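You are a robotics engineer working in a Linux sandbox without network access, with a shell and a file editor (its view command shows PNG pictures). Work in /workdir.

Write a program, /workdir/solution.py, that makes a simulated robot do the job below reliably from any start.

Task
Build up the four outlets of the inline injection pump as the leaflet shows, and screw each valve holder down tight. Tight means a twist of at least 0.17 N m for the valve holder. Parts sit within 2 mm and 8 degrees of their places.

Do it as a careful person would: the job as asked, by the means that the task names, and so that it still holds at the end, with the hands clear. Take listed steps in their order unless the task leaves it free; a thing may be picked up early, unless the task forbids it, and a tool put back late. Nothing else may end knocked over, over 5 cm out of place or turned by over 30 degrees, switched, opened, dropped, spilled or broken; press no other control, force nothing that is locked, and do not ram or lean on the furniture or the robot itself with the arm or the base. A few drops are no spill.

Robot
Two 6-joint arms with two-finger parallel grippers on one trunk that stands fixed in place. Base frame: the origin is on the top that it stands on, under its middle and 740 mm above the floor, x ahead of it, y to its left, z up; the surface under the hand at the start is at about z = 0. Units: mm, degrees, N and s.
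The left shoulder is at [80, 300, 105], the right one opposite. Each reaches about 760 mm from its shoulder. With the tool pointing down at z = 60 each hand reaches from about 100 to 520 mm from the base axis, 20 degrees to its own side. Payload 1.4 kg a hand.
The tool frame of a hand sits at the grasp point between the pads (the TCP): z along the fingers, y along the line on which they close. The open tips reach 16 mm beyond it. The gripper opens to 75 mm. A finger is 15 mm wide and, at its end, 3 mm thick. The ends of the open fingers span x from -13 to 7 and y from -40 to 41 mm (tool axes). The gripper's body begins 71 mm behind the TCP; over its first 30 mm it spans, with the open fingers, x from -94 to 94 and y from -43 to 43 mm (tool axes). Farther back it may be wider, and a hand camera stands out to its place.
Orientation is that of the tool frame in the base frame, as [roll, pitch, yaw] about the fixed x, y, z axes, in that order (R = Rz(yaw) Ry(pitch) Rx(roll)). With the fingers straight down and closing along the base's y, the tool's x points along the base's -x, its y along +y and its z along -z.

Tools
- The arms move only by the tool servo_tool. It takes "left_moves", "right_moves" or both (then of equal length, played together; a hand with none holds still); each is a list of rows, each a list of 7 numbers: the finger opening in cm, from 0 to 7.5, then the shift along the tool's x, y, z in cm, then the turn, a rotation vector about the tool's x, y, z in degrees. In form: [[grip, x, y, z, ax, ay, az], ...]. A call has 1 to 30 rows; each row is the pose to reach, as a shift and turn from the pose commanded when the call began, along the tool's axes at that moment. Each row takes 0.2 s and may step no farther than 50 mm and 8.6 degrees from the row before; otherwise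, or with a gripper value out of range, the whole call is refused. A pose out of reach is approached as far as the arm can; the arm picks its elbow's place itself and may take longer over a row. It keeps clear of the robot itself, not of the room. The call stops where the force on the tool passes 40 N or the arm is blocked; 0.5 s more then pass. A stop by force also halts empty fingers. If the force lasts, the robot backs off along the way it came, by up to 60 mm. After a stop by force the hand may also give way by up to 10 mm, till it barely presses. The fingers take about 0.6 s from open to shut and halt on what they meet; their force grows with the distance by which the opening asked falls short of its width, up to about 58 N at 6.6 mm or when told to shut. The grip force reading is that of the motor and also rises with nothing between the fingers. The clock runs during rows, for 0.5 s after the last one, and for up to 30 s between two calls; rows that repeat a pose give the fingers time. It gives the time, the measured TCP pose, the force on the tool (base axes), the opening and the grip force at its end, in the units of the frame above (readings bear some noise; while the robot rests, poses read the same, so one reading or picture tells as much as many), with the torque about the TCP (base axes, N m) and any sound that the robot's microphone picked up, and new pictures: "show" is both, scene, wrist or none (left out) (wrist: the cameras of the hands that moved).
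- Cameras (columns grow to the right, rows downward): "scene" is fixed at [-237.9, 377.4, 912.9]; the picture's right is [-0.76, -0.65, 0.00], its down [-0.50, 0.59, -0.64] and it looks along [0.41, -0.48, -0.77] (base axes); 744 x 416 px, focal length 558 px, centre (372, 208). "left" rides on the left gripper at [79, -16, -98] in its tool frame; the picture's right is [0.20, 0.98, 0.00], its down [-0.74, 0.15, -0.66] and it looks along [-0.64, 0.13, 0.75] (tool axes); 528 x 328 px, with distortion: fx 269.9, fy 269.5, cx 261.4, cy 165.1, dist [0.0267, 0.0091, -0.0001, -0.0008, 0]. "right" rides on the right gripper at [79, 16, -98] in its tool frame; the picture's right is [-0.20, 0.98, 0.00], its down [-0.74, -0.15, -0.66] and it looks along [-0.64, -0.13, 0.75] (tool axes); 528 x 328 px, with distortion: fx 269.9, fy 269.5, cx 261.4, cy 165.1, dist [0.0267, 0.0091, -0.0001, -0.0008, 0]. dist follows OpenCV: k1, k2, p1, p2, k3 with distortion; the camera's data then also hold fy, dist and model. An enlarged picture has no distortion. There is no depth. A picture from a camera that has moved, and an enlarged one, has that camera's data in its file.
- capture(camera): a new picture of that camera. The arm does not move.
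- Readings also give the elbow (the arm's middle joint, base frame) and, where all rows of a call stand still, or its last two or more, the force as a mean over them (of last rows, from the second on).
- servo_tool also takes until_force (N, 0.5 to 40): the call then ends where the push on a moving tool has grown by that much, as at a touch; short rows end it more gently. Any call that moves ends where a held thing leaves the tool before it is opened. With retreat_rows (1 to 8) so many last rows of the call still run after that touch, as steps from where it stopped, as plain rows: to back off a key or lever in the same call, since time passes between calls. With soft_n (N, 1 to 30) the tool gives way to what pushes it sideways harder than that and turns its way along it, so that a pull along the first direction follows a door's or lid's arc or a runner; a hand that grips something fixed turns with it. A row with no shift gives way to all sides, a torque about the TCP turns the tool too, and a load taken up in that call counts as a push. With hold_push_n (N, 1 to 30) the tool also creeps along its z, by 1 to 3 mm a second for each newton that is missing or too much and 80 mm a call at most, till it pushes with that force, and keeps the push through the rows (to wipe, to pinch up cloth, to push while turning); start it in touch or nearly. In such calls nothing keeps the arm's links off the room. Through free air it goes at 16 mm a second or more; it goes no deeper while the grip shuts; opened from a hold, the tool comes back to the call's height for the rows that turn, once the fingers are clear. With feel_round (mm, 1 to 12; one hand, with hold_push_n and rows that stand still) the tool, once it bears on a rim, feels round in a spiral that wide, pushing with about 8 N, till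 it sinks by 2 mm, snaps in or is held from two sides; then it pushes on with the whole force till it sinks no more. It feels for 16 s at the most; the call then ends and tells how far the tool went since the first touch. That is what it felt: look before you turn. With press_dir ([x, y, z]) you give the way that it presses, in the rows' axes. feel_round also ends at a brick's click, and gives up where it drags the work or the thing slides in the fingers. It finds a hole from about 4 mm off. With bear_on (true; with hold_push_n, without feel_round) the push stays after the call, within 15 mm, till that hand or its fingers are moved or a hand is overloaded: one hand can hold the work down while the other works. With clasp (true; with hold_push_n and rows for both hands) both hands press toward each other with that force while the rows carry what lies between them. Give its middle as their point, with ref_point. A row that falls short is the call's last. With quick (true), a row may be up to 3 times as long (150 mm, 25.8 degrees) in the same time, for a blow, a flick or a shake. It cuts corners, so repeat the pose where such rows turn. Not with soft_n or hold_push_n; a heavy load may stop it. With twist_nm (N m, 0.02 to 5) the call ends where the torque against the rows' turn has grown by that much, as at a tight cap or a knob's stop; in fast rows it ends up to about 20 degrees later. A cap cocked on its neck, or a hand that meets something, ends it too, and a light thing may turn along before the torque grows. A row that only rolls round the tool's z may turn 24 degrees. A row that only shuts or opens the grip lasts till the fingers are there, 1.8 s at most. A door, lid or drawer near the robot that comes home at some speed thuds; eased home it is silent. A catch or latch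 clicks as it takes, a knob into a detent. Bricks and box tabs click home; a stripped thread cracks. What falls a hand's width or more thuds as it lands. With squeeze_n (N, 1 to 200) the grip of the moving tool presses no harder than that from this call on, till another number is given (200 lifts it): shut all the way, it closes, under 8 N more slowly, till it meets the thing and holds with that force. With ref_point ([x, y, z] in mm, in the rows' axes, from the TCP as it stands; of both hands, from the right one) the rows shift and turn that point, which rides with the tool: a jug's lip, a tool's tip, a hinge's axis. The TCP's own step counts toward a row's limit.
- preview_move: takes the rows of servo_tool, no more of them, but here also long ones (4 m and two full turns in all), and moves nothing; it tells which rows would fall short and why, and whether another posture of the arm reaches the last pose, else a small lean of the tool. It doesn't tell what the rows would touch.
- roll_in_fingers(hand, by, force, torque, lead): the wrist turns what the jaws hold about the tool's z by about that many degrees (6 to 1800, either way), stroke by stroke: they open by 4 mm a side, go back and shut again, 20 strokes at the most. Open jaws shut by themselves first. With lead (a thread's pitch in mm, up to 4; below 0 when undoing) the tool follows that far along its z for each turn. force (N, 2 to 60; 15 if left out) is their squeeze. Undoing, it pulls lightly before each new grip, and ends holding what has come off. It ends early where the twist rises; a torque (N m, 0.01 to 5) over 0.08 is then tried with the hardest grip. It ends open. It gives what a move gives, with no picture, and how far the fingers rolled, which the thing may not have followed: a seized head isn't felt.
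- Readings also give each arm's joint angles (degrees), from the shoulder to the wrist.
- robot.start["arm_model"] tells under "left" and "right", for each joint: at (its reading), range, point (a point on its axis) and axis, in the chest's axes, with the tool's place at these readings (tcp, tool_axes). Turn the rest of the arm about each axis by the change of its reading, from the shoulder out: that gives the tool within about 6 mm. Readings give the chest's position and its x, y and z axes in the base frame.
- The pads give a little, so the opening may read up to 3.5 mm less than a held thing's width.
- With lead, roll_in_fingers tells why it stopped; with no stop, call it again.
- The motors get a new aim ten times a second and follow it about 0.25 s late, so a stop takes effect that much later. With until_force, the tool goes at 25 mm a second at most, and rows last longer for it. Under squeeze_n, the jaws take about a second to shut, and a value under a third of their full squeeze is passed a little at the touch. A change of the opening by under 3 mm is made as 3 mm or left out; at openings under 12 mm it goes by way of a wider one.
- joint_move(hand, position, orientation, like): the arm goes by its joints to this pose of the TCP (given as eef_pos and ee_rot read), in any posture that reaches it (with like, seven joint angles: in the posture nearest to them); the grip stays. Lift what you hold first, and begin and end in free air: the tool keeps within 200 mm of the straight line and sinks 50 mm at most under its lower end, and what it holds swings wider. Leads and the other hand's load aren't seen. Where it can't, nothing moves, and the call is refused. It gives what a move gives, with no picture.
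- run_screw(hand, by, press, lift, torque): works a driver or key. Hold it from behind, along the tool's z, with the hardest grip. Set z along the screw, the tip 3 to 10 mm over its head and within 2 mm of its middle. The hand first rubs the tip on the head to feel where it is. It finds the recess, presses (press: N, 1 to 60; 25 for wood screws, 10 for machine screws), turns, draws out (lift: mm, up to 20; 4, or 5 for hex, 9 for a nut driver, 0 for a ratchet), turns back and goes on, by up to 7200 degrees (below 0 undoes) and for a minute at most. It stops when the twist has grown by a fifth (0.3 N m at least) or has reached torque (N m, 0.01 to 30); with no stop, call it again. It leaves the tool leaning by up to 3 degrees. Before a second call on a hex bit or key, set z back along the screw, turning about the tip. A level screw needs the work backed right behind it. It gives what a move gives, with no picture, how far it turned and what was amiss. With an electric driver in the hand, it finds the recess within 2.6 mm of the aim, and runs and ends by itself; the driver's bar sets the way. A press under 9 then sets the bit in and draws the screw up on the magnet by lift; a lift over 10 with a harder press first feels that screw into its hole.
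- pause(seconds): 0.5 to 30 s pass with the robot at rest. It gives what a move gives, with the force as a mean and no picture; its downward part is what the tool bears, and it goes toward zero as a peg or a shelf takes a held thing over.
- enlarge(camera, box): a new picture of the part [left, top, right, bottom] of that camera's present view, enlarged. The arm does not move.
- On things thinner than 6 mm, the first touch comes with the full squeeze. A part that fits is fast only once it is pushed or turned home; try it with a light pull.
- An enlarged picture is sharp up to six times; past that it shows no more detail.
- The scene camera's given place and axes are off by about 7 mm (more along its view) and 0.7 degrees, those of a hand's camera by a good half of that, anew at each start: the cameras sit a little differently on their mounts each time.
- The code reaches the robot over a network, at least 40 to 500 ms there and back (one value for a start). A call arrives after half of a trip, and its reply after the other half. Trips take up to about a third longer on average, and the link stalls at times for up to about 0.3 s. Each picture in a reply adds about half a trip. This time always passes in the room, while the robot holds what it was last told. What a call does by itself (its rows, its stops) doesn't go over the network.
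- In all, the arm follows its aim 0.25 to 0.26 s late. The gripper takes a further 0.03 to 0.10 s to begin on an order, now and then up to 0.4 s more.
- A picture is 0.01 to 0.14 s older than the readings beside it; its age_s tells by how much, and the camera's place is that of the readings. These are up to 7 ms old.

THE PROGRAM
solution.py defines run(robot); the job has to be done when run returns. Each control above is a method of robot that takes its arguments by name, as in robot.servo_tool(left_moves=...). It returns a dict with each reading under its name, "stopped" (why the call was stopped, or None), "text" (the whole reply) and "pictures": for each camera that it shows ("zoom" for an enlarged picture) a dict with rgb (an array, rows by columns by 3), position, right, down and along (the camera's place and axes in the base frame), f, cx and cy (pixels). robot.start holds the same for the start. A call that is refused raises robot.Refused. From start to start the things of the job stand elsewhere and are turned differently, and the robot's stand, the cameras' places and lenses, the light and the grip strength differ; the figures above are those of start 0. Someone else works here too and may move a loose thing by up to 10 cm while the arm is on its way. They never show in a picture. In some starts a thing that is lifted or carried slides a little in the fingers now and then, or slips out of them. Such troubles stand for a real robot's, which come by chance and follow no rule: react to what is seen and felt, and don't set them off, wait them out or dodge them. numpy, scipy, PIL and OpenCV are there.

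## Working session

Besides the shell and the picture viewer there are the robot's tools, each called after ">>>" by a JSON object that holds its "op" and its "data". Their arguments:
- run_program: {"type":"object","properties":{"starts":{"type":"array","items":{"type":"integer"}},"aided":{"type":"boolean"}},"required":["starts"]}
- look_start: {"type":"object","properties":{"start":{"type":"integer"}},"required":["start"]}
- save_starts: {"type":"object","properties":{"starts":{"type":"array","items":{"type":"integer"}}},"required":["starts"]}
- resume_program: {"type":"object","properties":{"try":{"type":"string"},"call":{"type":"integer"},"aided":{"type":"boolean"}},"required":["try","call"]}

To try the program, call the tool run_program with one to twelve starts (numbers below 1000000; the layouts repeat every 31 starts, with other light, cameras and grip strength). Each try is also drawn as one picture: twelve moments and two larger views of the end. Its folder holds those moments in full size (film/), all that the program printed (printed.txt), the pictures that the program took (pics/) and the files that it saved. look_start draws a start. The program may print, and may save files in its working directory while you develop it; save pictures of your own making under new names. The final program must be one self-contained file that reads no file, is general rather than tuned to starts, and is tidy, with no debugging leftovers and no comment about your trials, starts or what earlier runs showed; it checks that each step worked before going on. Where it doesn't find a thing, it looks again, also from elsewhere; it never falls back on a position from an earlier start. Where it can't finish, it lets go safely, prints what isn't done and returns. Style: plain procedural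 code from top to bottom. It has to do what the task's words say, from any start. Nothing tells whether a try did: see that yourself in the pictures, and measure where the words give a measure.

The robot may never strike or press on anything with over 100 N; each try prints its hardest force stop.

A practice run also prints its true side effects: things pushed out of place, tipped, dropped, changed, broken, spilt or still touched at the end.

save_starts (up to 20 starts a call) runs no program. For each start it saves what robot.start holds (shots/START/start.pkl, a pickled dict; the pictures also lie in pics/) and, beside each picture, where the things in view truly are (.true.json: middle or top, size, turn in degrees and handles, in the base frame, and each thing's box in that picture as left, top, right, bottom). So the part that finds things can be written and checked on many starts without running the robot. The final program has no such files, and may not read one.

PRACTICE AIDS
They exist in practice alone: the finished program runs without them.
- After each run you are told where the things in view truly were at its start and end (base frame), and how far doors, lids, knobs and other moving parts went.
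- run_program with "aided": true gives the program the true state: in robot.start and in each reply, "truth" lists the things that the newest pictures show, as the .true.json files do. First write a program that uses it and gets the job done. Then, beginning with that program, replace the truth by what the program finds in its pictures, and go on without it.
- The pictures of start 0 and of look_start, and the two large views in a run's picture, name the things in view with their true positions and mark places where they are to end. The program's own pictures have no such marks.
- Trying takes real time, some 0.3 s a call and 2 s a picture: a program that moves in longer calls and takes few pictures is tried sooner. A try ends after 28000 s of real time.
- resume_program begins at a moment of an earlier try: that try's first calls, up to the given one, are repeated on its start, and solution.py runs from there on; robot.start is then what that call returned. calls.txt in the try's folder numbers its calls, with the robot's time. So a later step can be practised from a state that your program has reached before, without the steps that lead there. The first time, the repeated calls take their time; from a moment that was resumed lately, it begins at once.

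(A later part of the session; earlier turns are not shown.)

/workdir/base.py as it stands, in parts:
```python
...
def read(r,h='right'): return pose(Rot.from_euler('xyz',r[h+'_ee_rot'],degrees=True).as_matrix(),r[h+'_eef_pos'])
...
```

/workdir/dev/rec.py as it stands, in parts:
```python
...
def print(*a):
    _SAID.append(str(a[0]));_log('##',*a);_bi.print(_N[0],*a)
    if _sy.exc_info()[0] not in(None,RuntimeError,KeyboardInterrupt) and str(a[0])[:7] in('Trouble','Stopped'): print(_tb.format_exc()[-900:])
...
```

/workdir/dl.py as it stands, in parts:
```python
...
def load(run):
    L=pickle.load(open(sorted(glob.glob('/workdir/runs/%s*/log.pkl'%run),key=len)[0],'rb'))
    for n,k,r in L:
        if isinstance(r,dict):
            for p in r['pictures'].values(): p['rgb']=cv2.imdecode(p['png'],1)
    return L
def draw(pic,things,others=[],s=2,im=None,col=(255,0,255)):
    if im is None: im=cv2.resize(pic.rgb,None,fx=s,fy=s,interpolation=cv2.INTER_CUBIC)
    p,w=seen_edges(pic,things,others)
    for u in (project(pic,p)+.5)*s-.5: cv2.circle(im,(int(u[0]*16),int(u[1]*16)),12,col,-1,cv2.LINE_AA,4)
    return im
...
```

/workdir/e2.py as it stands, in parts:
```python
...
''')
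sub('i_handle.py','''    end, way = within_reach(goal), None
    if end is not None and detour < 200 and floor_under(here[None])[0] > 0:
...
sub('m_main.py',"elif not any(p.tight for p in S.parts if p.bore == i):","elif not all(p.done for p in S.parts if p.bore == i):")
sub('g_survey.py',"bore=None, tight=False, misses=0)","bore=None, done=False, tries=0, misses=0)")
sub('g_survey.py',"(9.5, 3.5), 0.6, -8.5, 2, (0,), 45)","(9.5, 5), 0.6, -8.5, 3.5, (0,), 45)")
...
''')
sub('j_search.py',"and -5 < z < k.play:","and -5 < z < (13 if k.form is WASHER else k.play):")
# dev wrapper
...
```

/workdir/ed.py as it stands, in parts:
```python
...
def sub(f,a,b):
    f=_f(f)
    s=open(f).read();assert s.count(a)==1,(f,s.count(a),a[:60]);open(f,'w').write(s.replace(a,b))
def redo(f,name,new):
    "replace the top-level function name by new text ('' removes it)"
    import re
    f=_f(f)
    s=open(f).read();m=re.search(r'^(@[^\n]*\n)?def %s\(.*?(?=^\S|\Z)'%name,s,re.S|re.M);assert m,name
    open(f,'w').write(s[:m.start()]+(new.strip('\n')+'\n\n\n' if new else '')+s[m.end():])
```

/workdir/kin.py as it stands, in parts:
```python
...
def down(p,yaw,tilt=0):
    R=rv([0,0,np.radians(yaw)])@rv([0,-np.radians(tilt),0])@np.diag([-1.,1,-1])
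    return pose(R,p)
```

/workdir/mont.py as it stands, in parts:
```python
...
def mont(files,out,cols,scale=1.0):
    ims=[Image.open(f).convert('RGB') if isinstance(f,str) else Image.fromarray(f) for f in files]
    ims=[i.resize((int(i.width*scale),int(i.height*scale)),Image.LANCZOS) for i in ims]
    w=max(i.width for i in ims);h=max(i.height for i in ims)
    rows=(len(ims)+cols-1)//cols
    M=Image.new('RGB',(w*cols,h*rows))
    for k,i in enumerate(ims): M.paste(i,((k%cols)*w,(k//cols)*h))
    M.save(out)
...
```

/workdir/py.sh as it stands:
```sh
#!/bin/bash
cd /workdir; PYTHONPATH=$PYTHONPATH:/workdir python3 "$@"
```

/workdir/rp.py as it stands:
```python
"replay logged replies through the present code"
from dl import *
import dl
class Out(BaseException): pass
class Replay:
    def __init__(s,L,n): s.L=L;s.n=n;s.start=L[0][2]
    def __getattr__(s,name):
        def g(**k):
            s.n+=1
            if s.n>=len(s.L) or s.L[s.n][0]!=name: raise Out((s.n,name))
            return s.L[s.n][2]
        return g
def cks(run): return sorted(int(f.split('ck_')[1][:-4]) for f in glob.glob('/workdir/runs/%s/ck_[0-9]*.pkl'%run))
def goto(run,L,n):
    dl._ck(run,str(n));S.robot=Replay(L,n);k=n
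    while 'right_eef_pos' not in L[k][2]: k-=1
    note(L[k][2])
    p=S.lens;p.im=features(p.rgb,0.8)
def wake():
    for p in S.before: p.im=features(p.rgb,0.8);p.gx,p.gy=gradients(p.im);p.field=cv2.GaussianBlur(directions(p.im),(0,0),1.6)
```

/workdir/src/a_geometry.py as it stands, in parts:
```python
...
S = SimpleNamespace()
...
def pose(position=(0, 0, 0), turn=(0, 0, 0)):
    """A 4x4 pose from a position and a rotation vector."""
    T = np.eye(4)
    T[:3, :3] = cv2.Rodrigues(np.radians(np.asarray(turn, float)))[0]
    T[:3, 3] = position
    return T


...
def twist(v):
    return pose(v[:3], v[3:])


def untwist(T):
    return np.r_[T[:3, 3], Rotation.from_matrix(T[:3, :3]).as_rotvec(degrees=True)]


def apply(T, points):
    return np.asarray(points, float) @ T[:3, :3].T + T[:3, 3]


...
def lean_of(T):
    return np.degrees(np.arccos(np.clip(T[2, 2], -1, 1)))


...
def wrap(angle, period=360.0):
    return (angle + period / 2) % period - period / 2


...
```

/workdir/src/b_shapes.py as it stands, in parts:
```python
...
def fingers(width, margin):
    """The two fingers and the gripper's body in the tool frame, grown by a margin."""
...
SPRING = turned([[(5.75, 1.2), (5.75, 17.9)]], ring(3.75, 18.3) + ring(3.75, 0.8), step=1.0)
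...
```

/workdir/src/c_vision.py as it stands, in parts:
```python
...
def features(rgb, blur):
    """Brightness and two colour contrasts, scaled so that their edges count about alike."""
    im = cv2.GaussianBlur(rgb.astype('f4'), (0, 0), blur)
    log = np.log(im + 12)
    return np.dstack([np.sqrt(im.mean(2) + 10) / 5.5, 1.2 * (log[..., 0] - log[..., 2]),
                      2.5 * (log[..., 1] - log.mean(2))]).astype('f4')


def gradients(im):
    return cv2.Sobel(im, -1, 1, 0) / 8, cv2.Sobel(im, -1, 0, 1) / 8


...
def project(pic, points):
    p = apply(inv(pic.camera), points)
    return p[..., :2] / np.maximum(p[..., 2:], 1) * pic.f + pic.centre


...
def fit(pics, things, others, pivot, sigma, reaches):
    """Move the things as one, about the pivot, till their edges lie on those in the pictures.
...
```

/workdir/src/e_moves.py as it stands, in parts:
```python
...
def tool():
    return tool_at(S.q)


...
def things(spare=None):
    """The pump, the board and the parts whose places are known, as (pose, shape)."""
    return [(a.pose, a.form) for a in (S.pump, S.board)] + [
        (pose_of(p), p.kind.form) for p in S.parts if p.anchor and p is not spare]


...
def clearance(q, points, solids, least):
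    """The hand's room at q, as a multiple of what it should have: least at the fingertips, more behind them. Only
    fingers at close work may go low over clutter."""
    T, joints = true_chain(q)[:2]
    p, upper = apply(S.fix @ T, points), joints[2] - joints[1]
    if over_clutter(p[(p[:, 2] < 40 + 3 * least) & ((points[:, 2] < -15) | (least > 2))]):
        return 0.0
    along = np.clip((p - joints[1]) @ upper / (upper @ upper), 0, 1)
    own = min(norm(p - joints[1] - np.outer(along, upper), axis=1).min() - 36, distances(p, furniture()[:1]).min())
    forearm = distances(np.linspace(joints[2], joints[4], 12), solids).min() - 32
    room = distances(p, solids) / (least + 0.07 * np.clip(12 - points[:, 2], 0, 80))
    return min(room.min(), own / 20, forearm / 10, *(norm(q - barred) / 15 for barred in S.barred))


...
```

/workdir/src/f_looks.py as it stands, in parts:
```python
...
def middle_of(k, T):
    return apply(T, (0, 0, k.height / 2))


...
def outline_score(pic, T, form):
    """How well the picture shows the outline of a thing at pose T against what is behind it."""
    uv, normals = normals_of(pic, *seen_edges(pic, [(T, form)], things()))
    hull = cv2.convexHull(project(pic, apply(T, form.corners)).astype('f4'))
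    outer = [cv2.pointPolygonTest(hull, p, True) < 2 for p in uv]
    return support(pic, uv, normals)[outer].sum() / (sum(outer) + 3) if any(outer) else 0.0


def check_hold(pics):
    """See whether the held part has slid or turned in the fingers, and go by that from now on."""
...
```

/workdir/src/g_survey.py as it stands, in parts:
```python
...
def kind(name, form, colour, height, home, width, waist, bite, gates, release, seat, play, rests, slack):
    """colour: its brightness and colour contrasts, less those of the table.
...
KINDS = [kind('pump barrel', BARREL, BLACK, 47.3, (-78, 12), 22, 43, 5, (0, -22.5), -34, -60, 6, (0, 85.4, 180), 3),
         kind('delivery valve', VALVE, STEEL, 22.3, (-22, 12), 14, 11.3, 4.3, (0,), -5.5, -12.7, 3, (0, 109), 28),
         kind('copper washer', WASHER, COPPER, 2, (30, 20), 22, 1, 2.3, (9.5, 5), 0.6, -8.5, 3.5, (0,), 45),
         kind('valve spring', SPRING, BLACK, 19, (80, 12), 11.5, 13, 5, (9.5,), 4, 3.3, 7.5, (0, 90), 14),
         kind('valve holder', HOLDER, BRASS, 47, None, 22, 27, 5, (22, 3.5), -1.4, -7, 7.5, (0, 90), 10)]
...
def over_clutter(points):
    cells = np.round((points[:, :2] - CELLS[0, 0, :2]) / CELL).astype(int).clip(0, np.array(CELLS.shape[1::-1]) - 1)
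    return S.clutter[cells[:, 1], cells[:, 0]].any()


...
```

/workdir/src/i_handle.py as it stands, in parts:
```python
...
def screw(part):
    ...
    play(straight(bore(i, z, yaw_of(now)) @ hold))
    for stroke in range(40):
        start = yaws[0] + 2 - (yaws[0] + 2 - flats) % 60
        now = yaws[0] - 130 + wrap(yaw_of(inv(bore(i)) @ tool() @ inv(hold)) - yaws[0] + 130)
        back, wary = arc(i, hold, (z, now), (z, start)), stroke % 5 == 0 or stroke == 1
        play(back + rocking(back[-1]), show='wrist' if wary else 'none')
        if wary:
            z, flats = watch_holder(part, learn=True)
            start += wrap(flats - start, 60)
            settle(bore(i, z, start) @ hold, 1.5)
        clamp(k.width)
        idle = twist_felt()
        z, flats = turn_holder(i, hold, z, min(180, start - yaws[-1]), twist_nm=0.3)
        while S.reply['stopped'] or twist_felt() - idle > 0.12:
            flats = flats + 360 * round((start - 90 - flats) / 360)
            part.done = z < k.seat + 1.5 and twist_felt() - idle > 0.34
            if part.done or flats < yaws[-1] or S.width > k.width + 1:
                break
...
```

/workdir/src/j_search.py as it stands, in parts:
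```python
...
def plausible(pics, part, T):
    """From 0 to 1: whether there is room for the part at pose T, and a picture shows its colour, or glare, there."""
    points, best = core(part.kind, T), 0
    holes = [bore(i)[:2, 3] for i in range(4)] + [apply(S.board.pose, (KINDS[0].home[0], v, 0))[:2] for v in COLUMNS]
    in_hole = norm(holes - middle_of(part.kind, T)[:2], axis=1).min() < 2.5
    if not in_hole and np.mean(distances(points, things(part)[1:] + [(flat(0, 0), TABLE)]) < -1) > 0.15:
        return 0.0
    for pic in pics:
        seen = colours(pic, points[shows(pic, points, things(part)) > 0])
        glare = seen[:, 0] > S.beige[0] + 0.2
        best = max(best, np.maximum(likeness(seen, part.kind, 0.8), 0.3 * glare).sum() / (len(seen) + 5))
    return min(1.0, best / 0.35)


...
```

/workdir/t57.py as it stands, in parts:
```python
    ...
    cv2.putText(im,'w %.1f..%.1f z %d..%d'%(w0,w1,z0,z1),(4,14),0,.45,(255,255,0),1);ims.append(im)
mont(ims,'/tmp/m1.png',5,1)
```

```bash
cd /workdir && cat > t61.py <<'E'
from rp import *
import sys
L=load('044_start5');goto('044_start5',L,646);del L
D=sum((pickle.load(open(f,'rb')) for f in sorted(glob.glob('/tmp/hold_044*.pkl'))),[])
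def setup(d):
    for p in d['pics']: p.im=features(p.rgb,0.8);p.gx,p.gy=gradients(p.im);p.cover=[(d['tool'],fingers(round(p.width),1.2))]
    dl.things=lambda spare=None:[(T,vars(dl)[n]) for T,n in d['things']]
    dl.tool=lambda:d['tool']
    S.held=SimpleNamespace(kind=KINDS[d['kind']]);S.hold=d['hold']
def free(d):
    for p in d['pics']: del p.im,p.gx,p.gy
if __name__=='__main__':
  for d in D:
    setup(d);pics=d['pics'];k=S.held.kind;T=d['tool']@inv(S.hold)
    def fit_from(slide, sigma):
        start = T @ pose((0, 0, k.waist)) @ twist(slide) @ pose((0, 0, -k.waist))
        found = fit(pics, [(start, k.form)], dl.things(), start @ pose((0, 0, k.waist)), sigma, (2, 1.5, 1, 0.6, 0.4))
        found.pose = found.motion @ start
        found.slid = norm(middle_of(k, found.pose) - middle_of(k, T))
        found.tipped = lean_of(inv(T) @ found.pose)
        found.o=outline_score(pics[-1], found.pose, k.form)
        found.merit = found.score + found.o - 0.03 * found.slid - 0.01 * found.tipped
        return found
    best = fit_from(np.zeros(6), (0.6, 0.3, 0.6, 0.5, 1.5, 2))
    if best.score<0.5:
        slides = [(x, 0, z, 0, pivot, 0) for x in (-3, 0, 3) for z in (-5, -2.5, 0, 2.5) for pivot in (-12, 0, 12)]
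        o = max((fit_from(slide, (2, 0.3, 2, 1, 6, 8)) for slide in slides), key=lambda found: found.merit)
        print(d['run'],d['n'],k.name,'own %.2f %.2f'%(best.score,best.o),'other %.2f %.2f'%(o.score,o.o),'gain %.2f'%(o.merit-best.merit),'slid %.1f tip %.1f'%(o.slid,o.tipped),'***' if o.merit>best.merit+.2 else '',flush=True)
    free(d)
E
export OMP_NUM_THREADS=1 OPENBLAS_NUM_THREADS=1; time ./py.sh t61.py
```

```text
044_start0 308 delivery valve own 0.43 0.50 other 0.39 0.60 gain 0.01 slid 1.3 tip 2.5 
044_start1 273 delivery valve own 0.05 0.25 other 0.52 0.77 gain 0.82 slid 4.8 tip 3.8 ***
044_start1 392 delivery valve own 0.46 0.53 other 0.45 0.63 gain -0.01 slid 2.2 tip 5.9 
044_start1 586 valve spring own 0.48 0.71 other 0.48 0.72 gain -0.00 slid 0.7 tip 1.5 
044_start1 588 valve spring own 0.49 0.58 other 0.49 0.64 gain -0.01 slid 2.7 tip 0.6 
044_start11 303 delivery valve own 0.36 0.41 other 0.40 0.51 gain 0.12 slid 0.6 tip 2.1 
044_start11 330 delivery valve own 0.49 0.84 other 0.48 0.85 gain -0.04 slid 2.1 tip 1.1 
044_start11 333 delivery valve own 0.47 0.82 other 0.46 0.83 gain -0.03 slid 1.8 tip 0.8 
044_start11 335 delivery valve own 0.40 0.65 other 0.43 0.67 gain 0.03 slid 1.7 tip 0.8 
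044_start11 369 delivery valve own 0.47 0.69 other 0.47 0.70 gain 0.00 slid 0.6 tip 0.4 
044_start11 371 delivery valve own 0.41 0.41 other 0.37 0.70 gain 0.11 slid 1.8 tip 10.6 
044_start11 407 delivery valve own 0.49 0.72 other 0.52 0.74 gain 0.01 slid 1.3 tip 1.1 
044_start11 409 delivery valve own 0.42 0.48 other 0.47 0.49 gain 0.03 slid 1.0 tip 1.0 
044_start11 591 valve spring own 0.36 0.55 other 0.52 0.66 gain 0.09 slid 4.1 tip 8.2 
044_start11 596 valve spring own 0.36 0.66 other 0.40 0.69 gain 0.06 slid 1.1 tip 2.8 
044_start11 598 valve spring own 0.43 0.72 other 0.43 0.70 gain -0.03 slid 1.0 tip 0.9 
044_start11 624 valve spring own 0.46 0.63 other 0.46 0.62 gain -0.02 slid 0.6 tip 0.7 
044_start11 627 valve spring own 0.48 0.74 other 0.49 0.73 gain -0.02 slid 0.8 tip 0.4 
044_start11 657 valve spring own 0.47 0.77 other 0.47 0.76 gain -0.02 slid 0.9 tip 1.2 
044_start11 660 valve spring own 0.45 0.74 other 0.49 0.72 gain 0.02 slid 0.4 tip 1.4 
044_start11 686 valve spring own 0.43 0.78 other 0.40 0.78 gain -0.03 slid 0.2 tip 0.5 
044_start11 689 valve spring own 0.42 0.73 other 0.42 0.72 gain -0.01 slid 0.3 tip 0.2 
044_start11 692 valve spring own 0.46 0.75 other 0.46 0.74 gain -0.02 slid 0.2 tip 0.2 
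044_start11 694 valve spring own 0.49 0.74 other 0.49 0.74 gain -0.01 slid 0.5 tip 0.5 
044_start14 612 valve spring own 0.36 0.44 other 0.72 0.73 gain 0.50 slid 5.0 tip 1.0 ***
044_start14 765 valve holder own 0.11 0.22 other 0.27 0.61 gain 0.45 slid 4.5 tip 1.9 ***
044_start14 769 valve holder own 0.09 0.20 other 0.27 0.62 gain 0.49 slid 4.4 tip 2.1 ***
044_start14 773 valve holder own 0.09 0.19 other 0.27 0.63 gain 0.50 slid 4.5 tip 2.0 ***
044_start14 775 valve holder own 0.11 0.22 other 0.27 0.65 gain 0.46 slid 5.1 tip 1.3 ***
044_start14 780 valve holder own 0.06 0.17 other 0.28 0.65 gain 0.58 slid 4.3 tip 0.7 ***
044_start14 784 valve holder own 0.16 0.42 other 0.24 0.60 gain 0.24 slid 2.9 tip 0.8 ***
044_start14 786 valve holder own 0.21 0.53 other 0.27 0.58 gain 0.07 slid 2.5 tip 0.8 
044_start14 788 valve holder own 0.27 0.35 other 0.76 0.85 gain 0.83 slid 5.9 tip 2.2 ***
044_start5 273 delivery valve own 0.50 0.74 other 0.49 0.71 gain -0.07 slid 1.5 tip 0.8 
044_start5 279 delivery valve own 0.47 0.62 other 0.48 0.57 gain -0.06 slid 0.7 tip 0.9 
044_start5 307 delivery valve own 0.45 0.73 other 0.46 0.74 gain -0.03 slid 2.1 tip 1.1 
044_start5 310 delivery valve own 0.48 0.76 other 0.47 0.76 gain -0.02 slid 1.1 tip 0.3 
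044_start5 312 delivery valve own 0.44 0.61 other 0.44 0.64 gain 0.00 slid 2.0 tip 2.6 
044_start5 342 delivery valve own 0.50 0.76 other 0.51 0.79 gain 0.01 slid 1.1 tip 0.5 
044_start5 376 delivery valve own 0.47 0.73 other 0.46 0.76 gain -0.03 slid 1.8 tip 1.6 
044_start5 381 delivery valve own 0.40 0.38 other 0.40 0.48 gain 0.06 slid 2.1 tip 0.5 
044_start5 604 valve spring own 0.50 0.68 other 0.52 0.62 gain -0.07 slid 1.5 tip 3.2 
044_start5 608 valve spring own 0.48 0.70 other 0.48 0.75 gain -0.04 slid 2.8 tip 4.7 
044_start5 664 valve spring own 0.37 0.40 other 0.42 0.48 gain 0.08 slid 1.4 tip 3.3 
044_start5 667 valve spring own 0.47 0.51 other 0.49 0.55 gain 0.04 slid 0.8 tip 2.1 
044_start5 669 valve spring own 0.45 0.54 other 0.68 0.79 gain 0.33 slid 2.0 tip 12.2 ***
044_start5 674 valve spring own 0.17 0.07 other 0.61 0.79 gain 1.01 slid 3.5 tip 4.9 ***
044_start5 678 valve spring own 0.44 0.52 other 0.47 0.56 gain -0.02 slid 2.4 tip 4.0 
044_start6 344 delivery valve own 0.45 0.57 other 0.45 0.62 gain 0.05 slid 0.6 tip 1.2 
044_start6 374 delivery valve own 0.44 0.50 other 0.43 0.53 gain 0.02 slid 0.8 tip 1.2 
044_start7 349 delivery valve own 0.50 0.75 other 0.50 0.76 gain -0.00 slid 0.7 tip 0.2 
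044_start7 388 delivery valve own 0.37 0.34 other 0.38 0.45 gain 0.10 slid 0.9 tip 0.4 
044_start7 619 valve spring own 0.48 0.62 other 0.56 0.65 gain 0.00 slid 2.0 tip 6.0 
044_start7 621 valve spring own 0.50 0.58 other 0.58 0.56 gain -0.04 slid 1.4 tip 9.9 
044_start7 880 valve holder own 0.37 0.46 other 0.80 0.91 gain 0.84 slid 3.3 tip 0.9 ***
044_start8 137 pump barrel own 0.29 0.32 other 0.80 0.84 gain 0.95 slid 3.2 tip 0.9 ***
044_start8 340 delivery valve own 0.46 0.44 other 0.46 0.53 gain 0.07 slid 1.2 tip 0.4 
044_start8 380 delivery valve own 0.49 0.58 other 0.49 0.58 gain -0.03 slid 1.4 tip 0.8 
044_start8 409 delivery valve own 0.48 0.66 other 0.48 0.70 gain 0.02 slid 1.2 tip 0.5 
044_start8 415 delivery valve own 0.48 0.43 other 0.48 0.55 gain 0.11 slid 0.8 tip 0.3 
real	1m0.932s
user	0m58.291s
sys	0m2.374s
```

```bash
cd /workdir && cat > /tmp/a.py <<'E'
from t61 import *
ims=[]
for d in D:
    if d['run']=='044_start5' and 664<=d['n']<=680 or d['run']=='044_start14' and d['n'] in(765,775,786,788):
        setup(d);p=d['pics'][1];k=S.held.kind
        T=d['tool']@inv(d['after'])
        u=project(p,middle_of(k,T));h=95 if k.form is SPRING else 160
        s=400/(2*h)
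        im=draw(p,[(T,k.form)],dl.things(),s)
        raw=cv2.resize(p.rgb,None,fx=s,fy=s,interpolation=cv2.INTER_CUBIC)
        raw=(255*(raw/255)**.6).astype('u1')
        x,y=(u*s).astype(int)
        for a in (raw,im):
            a=cv2.copyMakeBorder(a,200,200,200,200,0)[y:y+400,x:x+400].copy();cv2.putText(a,str(d['n']),(4,14),0,.5,(255,0,255),2);ims.append(a)
mont(ims,'/tmp/m1.png',4,1)
E
./py.sh /tmp/a.py;  awk '$1>=740 && $1<=800' runs/044_start14/detail.txt | cut -c1-170
```

```text
 750 PLAN valve holder bore 3 (178.3 -461.1 1.0 lean 0 head -9) ('tilt', 20, 'yaw', -60, 22) cpu 3.9
 754     watch [ 0.1 -1.  -1.3 -0.4 -0.1 -1. ] 0.82 472 err [-17.6   1.1 -42.7   0.1  -0.1   0. ]
 758     watch [-0.2 -0.1  0.4  0.2  0.   0.1] 0.84 478 err [-0.5 -0.1  0.1  0.2  0.   0. ]
 760     watch [-0.1 -0.1 -0.1  0.1 -0.   0.4] 0.81 386 err [-0.3  0.7  0.4  0.2 -0.2 -0.1]
 761   taken [-0.5  0.   0.2  0.3  0.3  0.4] 20.9
 769     foot [-0.8  0.8 25.1] held [-0.8 -0.1  0.3  0.2  1.5 -0.2] 0.09 [0.2, 0.7, 0.0] 20.9
 773     foot [-0.3  0.6 25.1] held [-0.3 -0.  -0.2  0.2  2.1  0.6] 0.09 [-0.8, -0.9, -0.4] 20.9
 775     foot [-1.2  0.  17.5] held [-0.3  0.  -0.2  0.   2.7  0.6] 0.11 [1.9, -1.2, 1.6] 20.9
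 780      locate pump 0 [ 0.7  0.5  2.1 -0.1  0.1  0. ] 0.65 190
 780     foot [ 0.8  2.2 12.1] held [-0.2 -0.1  0.1 -0.3  1.3 -0.2] 0.06 [-1.9, 1.0, 8.2] 20.9
 784     foot [ 0.8  2.4 10.9] held [-1.  -0.1  0.   0.2  3.4 -0.7] 0.16 [-1.4, 1.1, 16.1] 21.1
 786      locate pump 0 [ 1.   0.1  2.4 -0.1  0.1  0.1] 0.69 193
 786     foot [1.2 2.9 9.6] held [-0.5 -0.1 -0.6  0.   1.3  0.2] 0.21 [-3.5, 2.1, 22.0] 21.1
 786     stir
 788     HOLD CHANGED [-3.7  0.1 -5.2  0.2  2.2 -0.3] [-1.  -0.1  0.3 -0.5 -0.2  0.1] 0.27
 788     foot [ 0.  -0.1 -1. ] held [-1.  -0.1  0.3 -0.5 -0.2  0.1] 0.27 [-2.5, 1.9, 23.1] 21.4
 790     turn 120 [ -1.9 -45. ] Mz 0.06 [1.1, 1.7, 19.5] 21.6
 791 ck
 795    holder [ -1.5 -44.3]
 798    holder [ -1.6 -44.5]
```

View /tmp/m1.png

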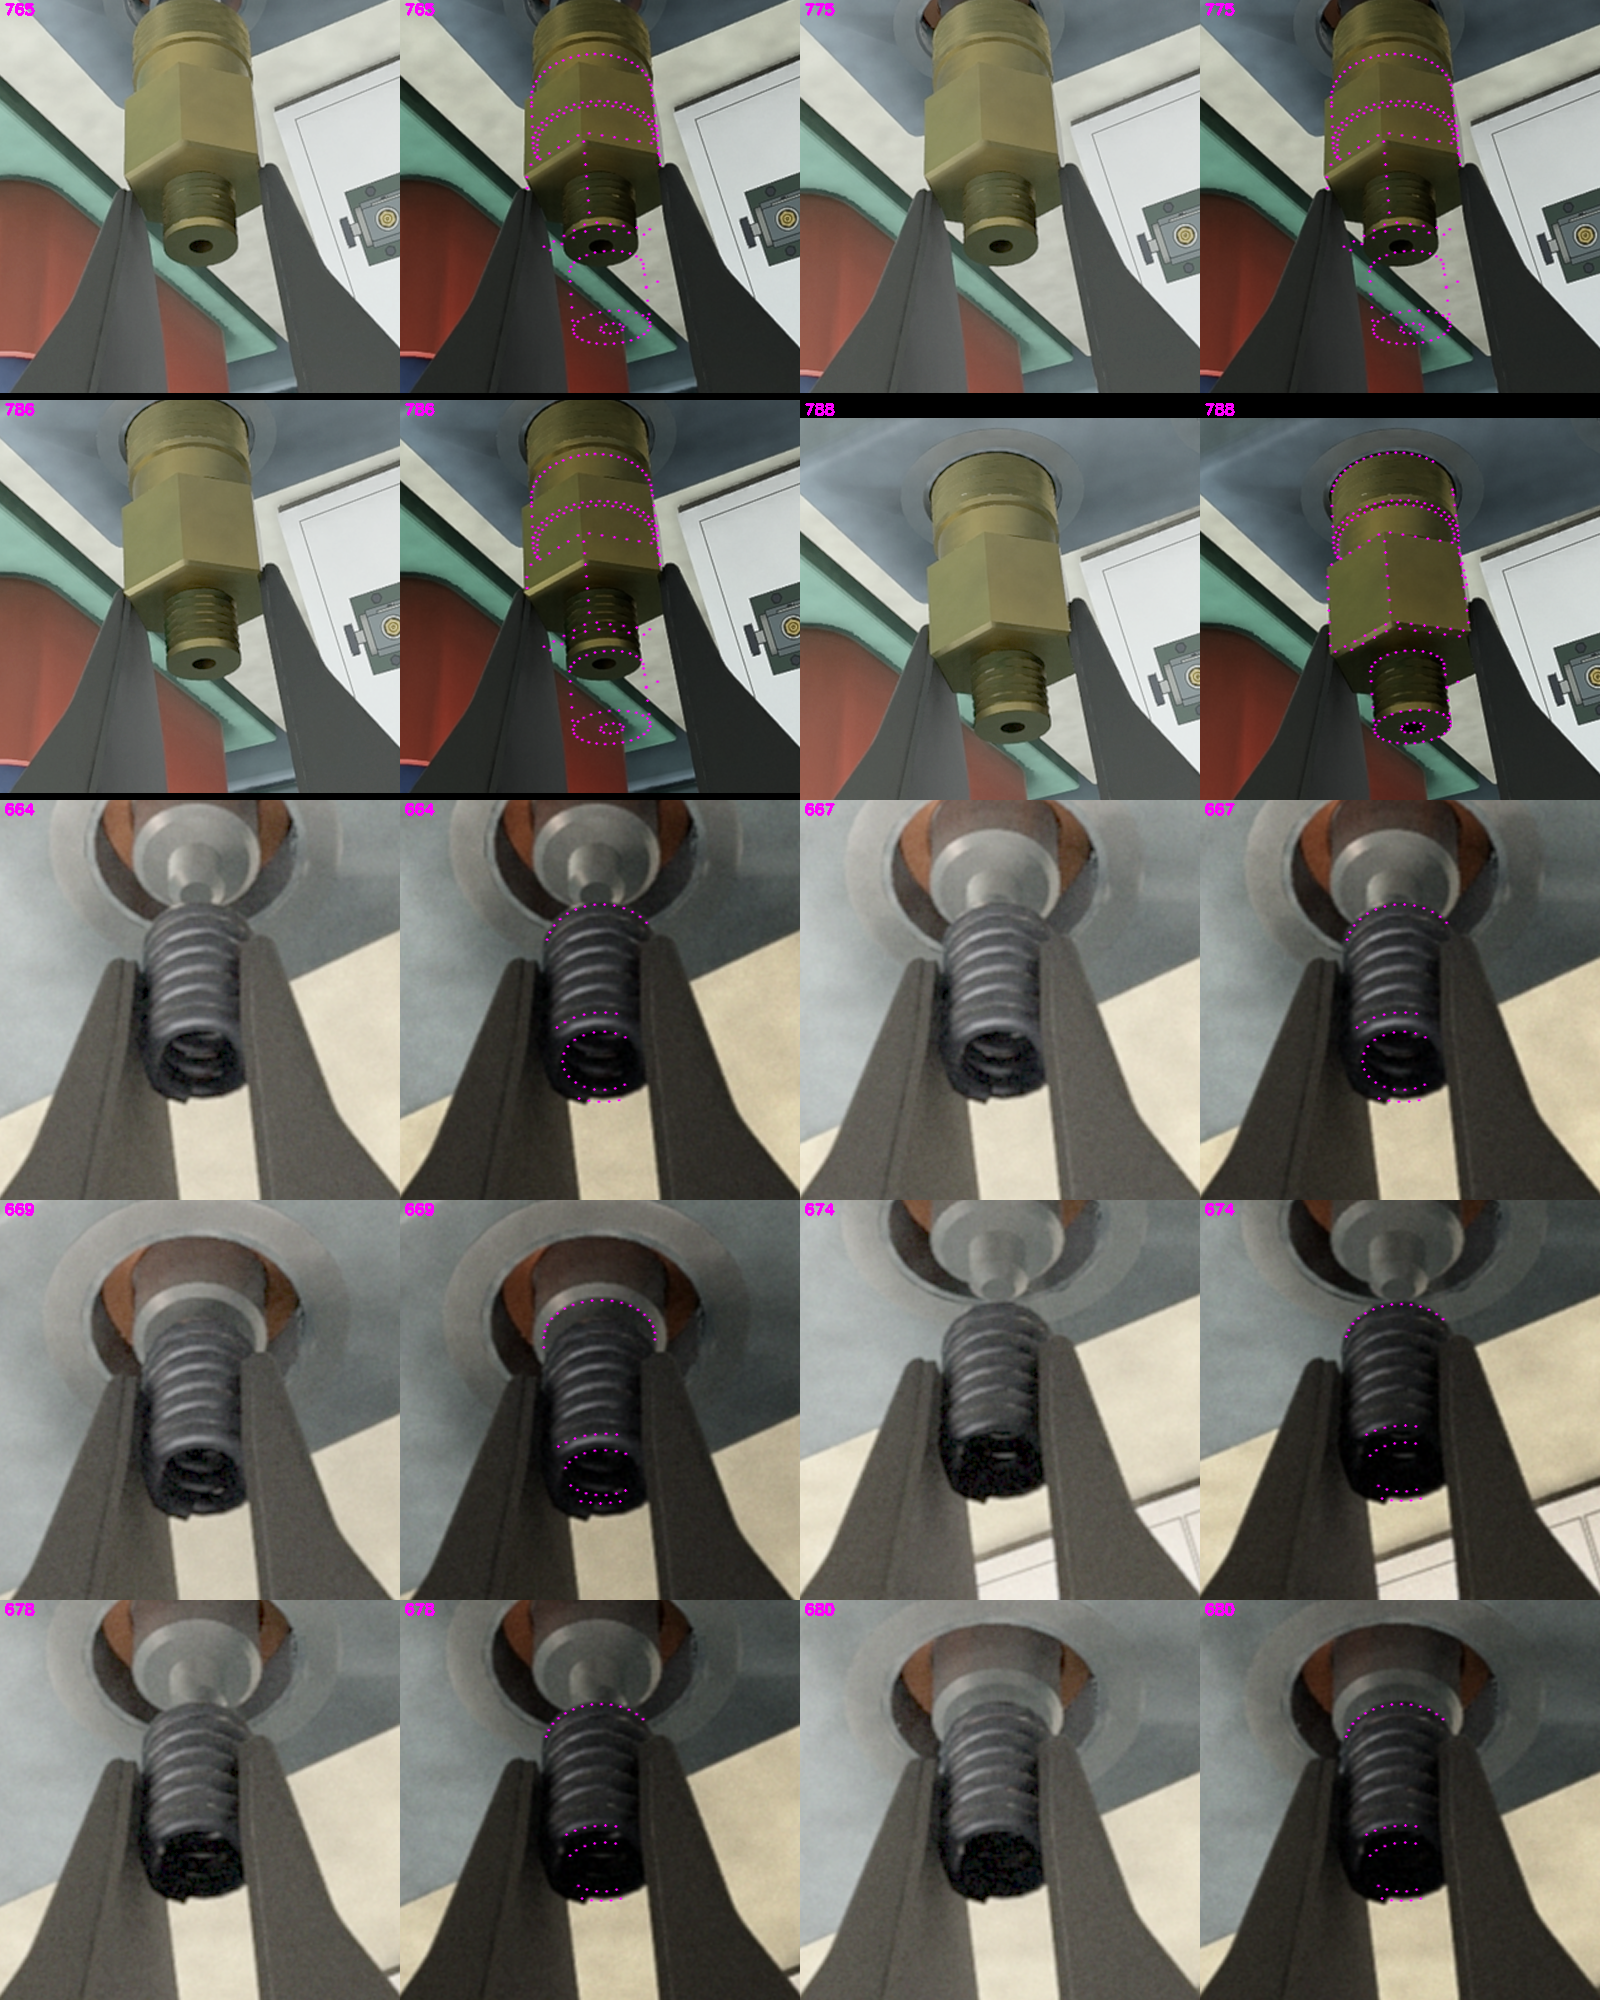

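```bash
cd /workdir && cat ed.py && cat > /tmp/e.py <<'E'
from ed import *
redo('f_looks','check_hold','''def check_hold(pics):
    """See whether the held part has slid or turned in the fingers, and go by that from now on. Mostly it slides down."""
    k, T = S.held.kind, tool() @ inv(S.hold)

    def fit_from(slide, sigma):
        start = T @ pose((0, 0, k.waist)) @ twist(slide) @ pose((0, 0, -k.waist))
        found = fit(pics, [(start, k.form)], things(), start @ pose((0, 0, k.waist)), sigma, (2, 1.5, 1, 0.6, 0.4))
        found.pose = found.motion @ start
        found.slid = apply(inv(T) @ found.pose, (0, 0, k.waist)) - (0, 0, k.waist)
        found.tipped = lean_of(inv(T) @ found.pose)
        found.merit = (found.score + outline_score(pics[-1], found.pose, k.form)
                       - norm(found.slid * (0.07, 0.07, 0.015)) - 0.015 * found.tipped)
        return found

    best = fit_from(np.zeros(6), (0.6, 0.3, 0.6, 0.5, 1.5, 2))
    if best.score < 0.5:
        downs = np.arange(2.5, -min(15, k.height - k.waist + k.bite), -2.5)
        fits = [fit_from((0, 0, z, 0, 0, 0), (0.3, 0.3, 2, 0.5, 1, 2)) for z in downs]
        fits += [fit_from((x, 0, z, 0, pivot, 0), (2, 0.3, 2, 1, 6, 8))
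                 for x in (-3, 0, 3) for z in downs[:4] for pivot in (-12, 0, 12)]
        other = max(fits, key=lambda found: found.merit)
        best = other if other.merit > best.merit + 0.3 else best
    if best.score > 0.4 and (norm(best.slid) > 1.0 or best.tipped > 1.5 + 30 / k.height):
        S.hold = inv(best.pose) @ tool()
''')
E
python3 /tmp/e.py 2>&1 || (cp /tmp/e.py e_tmp.py && python3 e_tmp.py); cat > /tmp/a.py <<'E'
from t61 import *
for d in D:
    setup(d);o=S.hold;check_hold(d['pics']);free(d)
    if S.hold is not o or norm(d['after']-o)>1e-9:
        f=lambda h:untwist(pose((0,0,-S.held.kind.waist))@o@inv(h)@pose((0,0,S.held.kind.waist))).round(1)
        if norm(S.hold-d['after'])>.3: print(d['run'],d['n'],S.held.kind.name,'old',f(d['after']),'new',f(S.hold),flush=True)
E
export OMP_NUM_THREADS=1 OPENBLAS_NUM_THREADS=1; time ./py.sh /tmp/a.py
```

```text
def _f(f): return f if '/' in f else '/workdir/src/'+f+('' if f.endswith('.py') else '.py')
def sub(f,a,b):
    f=_f(f)
    s=open(f).read();assert s.count(a)==1,(f,s.count(a),a[:60]);open(f,'w').write(s.replace(a,b))
def redo(f,name,new):
    "replace the top-level function name by new text ('' removes it)"
    import re
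    f=_f(f)
    s=open(f).read();m=re.search(r'^(@[^\n]*\n)?def %s\(.*?(?=^\S|\Z)'%name,s,re.S|re.M);assert m,name
    open(f,'w').write(s[:m.start()]+(new.strip('\n')+'\n\n\n' if new else '')+s[m.end():])
044_start0 156 pump barrel old [-0.6  0.2  0.7  0.3  0.4  0. ] new [ 0. -0.  0.  0.  0.  0.]
044_start0 238 pump barrel old [-0.4  0.1  0.9 -0.2  0.2 -0. ] new [ 0. -0.  0. -0. -0.  0.]
044_start1 202 pump barrel old [-0.6  0.1  0.4  0.1  1.6  0. ] new [-0. -0.  0. -0.  0.  0.]
044_start1 273 delivery valve old [-1.8 -0.  -4.4 -2.   3.2  2.6] new [ 0.   0.  -6.  -0.1  0.6 -0. ]
044_start11 173 pump barrel old [-0.8  0.1  0.5  0.2  0.8  0. ] new [-0.  0.  0. -0.  0. -0.]
044_start14 220 pump barrel old [-0.6  0.   0.7 -0.3  1.  -0. ] new [ 0.  0.  0. -0.  0. -0.]
044_start14 612 valve spring old [ 0.3 -0.1 -5.   0.3  1.  -0.3] new [-0.1 -0.  -4.3  0.3  0.3  0. ]
044_start14 765 valve holder old [ 0. -0. -0.  0.  0.  0.] new [ -0.3  -0.  -12.8   1.9   1.5  -0.1]
044_start14 769 valve holder old [ 0. -0. -0.  0.  0.  0.] new [ -0.5   0.  -12.7   1.8   1.3  -0.1]
044_start14 773 valve holder old [ 0. -0. -0.  0.  0.  0.] new [ -0.4   0.  -12.8   1.8   1.3  -0. ]
044_start14 775 valve holder old [ 0. -0. -0.  0.  0.  0.] new [ -0.4  -0.  -12.8   1.9   1.6  -0.3]
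044_start14 780 valve holder old [ 0. -0. -0.  0.  0.  0.] new [ -1.   -0.2 -13.9   0.2   2.1  -1.1]
044_start14 784 valve holder old [ 0. -0. -0.  0.  0.  0.] new [ -1.5  -0.1 -12.4   0.1   2.   -0.6]
044_start14 786 valve holder old [ 0. -0. -0.  0.  0.  0.] new [ -1.6  -0.  -11.3   0.8   2.9  -0.5]
044_start5 115 pump barrel old [-0.6  0.1  0.6 -0.5  1.1 -0. ] new [ 0.  0.  0.  0. -0.  0.]
044_start5 674 valve spring old [ 3.2 -0.5 -0.6 -1.1 -4.8  0.6] new [ 0.2 -0.   2.2  0.3 -2.1 -0. ]
real	0m58.297s
user	0m56.255s
sys	0m1.964s
```

```bash
cd /workdir && cat > /tmp/a.py <<'E'
from t61 import *
import inspect
src=open('/workdir/src/f_looks.py').read()
src=src[src.index('def check_hold'):].replace("        best = other if","        print('own %.2f %.2f other %.2f %.2f'%(best.score,best.merit,other.score,other.merit),other.slid.round(1),round(other.tipped,1),'gain %.2f'%(other.merit-best.merit))\n        best = other if")
exec(src,vars(dl))
for d in D:
    if (d['run'][9:],d['n']) in [('5',669),('5',674),('14',612),('1',273),('7',880),('8',137),('14',765),('11',591),('11',371)]:
        print(d['run'],d['n'],end=' ');setup(d);o=S.hold;dl.check_hold(d['pics']);free(d)
E
./py.sh /tmp/a.py
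```

```text
044_start1 273 own 0.05 0.27 other 0.56 1.25 [ 0.  0. -6.] 0.6 gain 0.97
044_start11 371 own 0.41 0.78 other 0.39 0.94 [ 0.2 -0.   0.5] 1.6 gain 0.15
044_start11 591 own 0.36 0.86 other 0.38 0.94 [ 0.6 -0.3 -0.8] 1.6 gain 0.08
044_start14 612 own 0.36 0.79 other 0.71 1.36 [-0.1 -0.  -4.3] 0.5 gain 0.57
044_start14 765 own 0.11 0.26 other 0.49 0.95 [ -0.3  -0.  -12.8] 2.4 gain 0.69
044_start5 669 own 0.45 0.94 other 0.68 1.26 [ 0.1 -0.1 -2. ] 12.2 gain 0.32
044_start5 674 own 0.17 0.22 other 0.57 1.13 [ 0.2 -0.   2.2] 2.1 gain 0.91
044_start7 880 own 0.37 0.75 other 0.80 1.64 [ 0.2 -0.  -3.3] 0.9 gain 0.88
044_start8 137 own 0.29 0.56 other 0.80 1.58 [-0.1 -0.1 -3.2] 0.9 gain 1.01
```

```bash
cd /workdir && cat > e_tmp.py <<'E'
from ed import *
sub('f_looks','other.merit > best.merit + 0.3','other.merit > best.merit + 0.4')
sub('j_search','glare = seen[:, 0] > S.beige[0] + 0.2','glare = (seen[:, 0] > S.beige[0] + 0.2) & (part.kind.form is not SPRING)')
sub('e_moves','''    """The hand's room at q, as a multiple of what it should have: least at the fingertips, more behind them. Only
    fingers at close work may go low over clutter."""''','''    """The hand's room at q, as a multiple of what it should have: least at the fingertips, more behind them. Clutter
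    may be tall, and only fingers at close work may go low over it."""''')
sub('e_moves','''    if over_clutter(p[(p[:, 2] < 40 + 3 * least) & ((points[:, 2] < -15) | (least > 2))]):
        return 0.0
''','''    over = over_clutter(p) & ((points[:, 2] < -15) | (least > 2))
    above = np.interp(p[over, 2].min(initial=999), (39 + 3 * least, 40 + 3 * least, 140, 160), (0, 0.6, 0.7, 9))
''')
sub('e_moves','return min(room.min(), own / 20,','return min(room.min(), above, own / 20,')
sub('g_survey','return S.clutter[cells[:, 1], cells[:, 0]].any()','return S.clutter[cells[:, 1], cells[:, 0]] > 0')
sub('i_handle','''            start += wrap(flats - start, 60)
''','''            start = yaws[0] + 5 - (yaws[0] + 5 - flats) % 60
''')
E
python3 e_tmp.py; grep -n "40 + 3 \* least" -r src; awk '$1>=1470 && $1<=1530' runs/044_start6/detail.txt | cut -c1-150
```

```text
src/e_moves.py:182:    above = np.interp(p[over, 2].min(initial=999), (39 + 3 * least, 40 + 3 * least, 140, 160), (0, 0.6, 0.7, 9))
1470 PLAN valve holder bore 0 (31.3 -553.2 12.3 lean 90 head 44) ('tilt', 55, 'yaw', -30, 22) cpu 1.8
1474     watch [ 0.1  0.  -1.2  0.1 -0.2  0.5] 0.53 420 err [ 35.2  -0.3 -50.5   0.2   0.1  -0. ]
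1478     watch [-0.2 -0.  -0.1  0.1 -0.2  0.1] 0.73 410 err [-0.2 -0.5  0.3 -0.  -0.  -0.2]
1480     watch [-0.1 -0.2 -0.1  0.1 -0.2  0. ] 0.69 372 err [-0.3 -0.5  0.4  0.   0.2 -0.1]
1481   taken [-0.2 -0.  -0.2  0.  -0.3 -0.1] 24.8
1489     foot [-0.4 -0.8 24.3] held [-0.2  0.1 -0.   0.  -0.   3.1] 0.5 [0.8, -0.5, -0.3] 24.8
1492     foot [-0.6 -0.3 24.3] held [-0.2  0.1 -0.  -0.  -0.   3. ] 0.52 [-1.2, -0.5, -0.6] 24.8
1494     foot [ 0.4  0.1 19. ] held [-0.   0.1 -0.  -0.1  0.1  3. ] 0.52 [-0.2, -0.2, -0.8] 24.8
1497     foot [0.6 0.1 5.9] held [-0.3 -0.  -0.1 -0.1  0.4  2.2] 0.52 [-0.4, 0.5, -0.8] 24.8
1499     foot [-0.3 -0.2  0.2] held [-0.1 -0.  -0.  -0.   0.2  1.7] 0.5 [0.5, -1.5, 0.2] 24.8
1501     turn 120 [ -1.9 -16.7] Mz 0.0 [-2.3, -1.8, -0.1] 24.8
1502 ck
1506    holder [-1.1 13.1]
1506 ## Trouble: a place is out of reach.
1506 ck
1506 RECOVER [ 276. -464.  147.]
1508 ck
1513    holder [-1.2 12.8]
1516    holder [-1.2 12.8]
1519     turn 180 [ -2. -47.] Mz 0.03 [1.7, -0.9, 3.0] 21.7
1523    holder [ -2.  -47.2]
1526     turn 180 [ -2.7 -46.6] Mz 0.05 [1.2, -1.0, 2.5] 21.7
```

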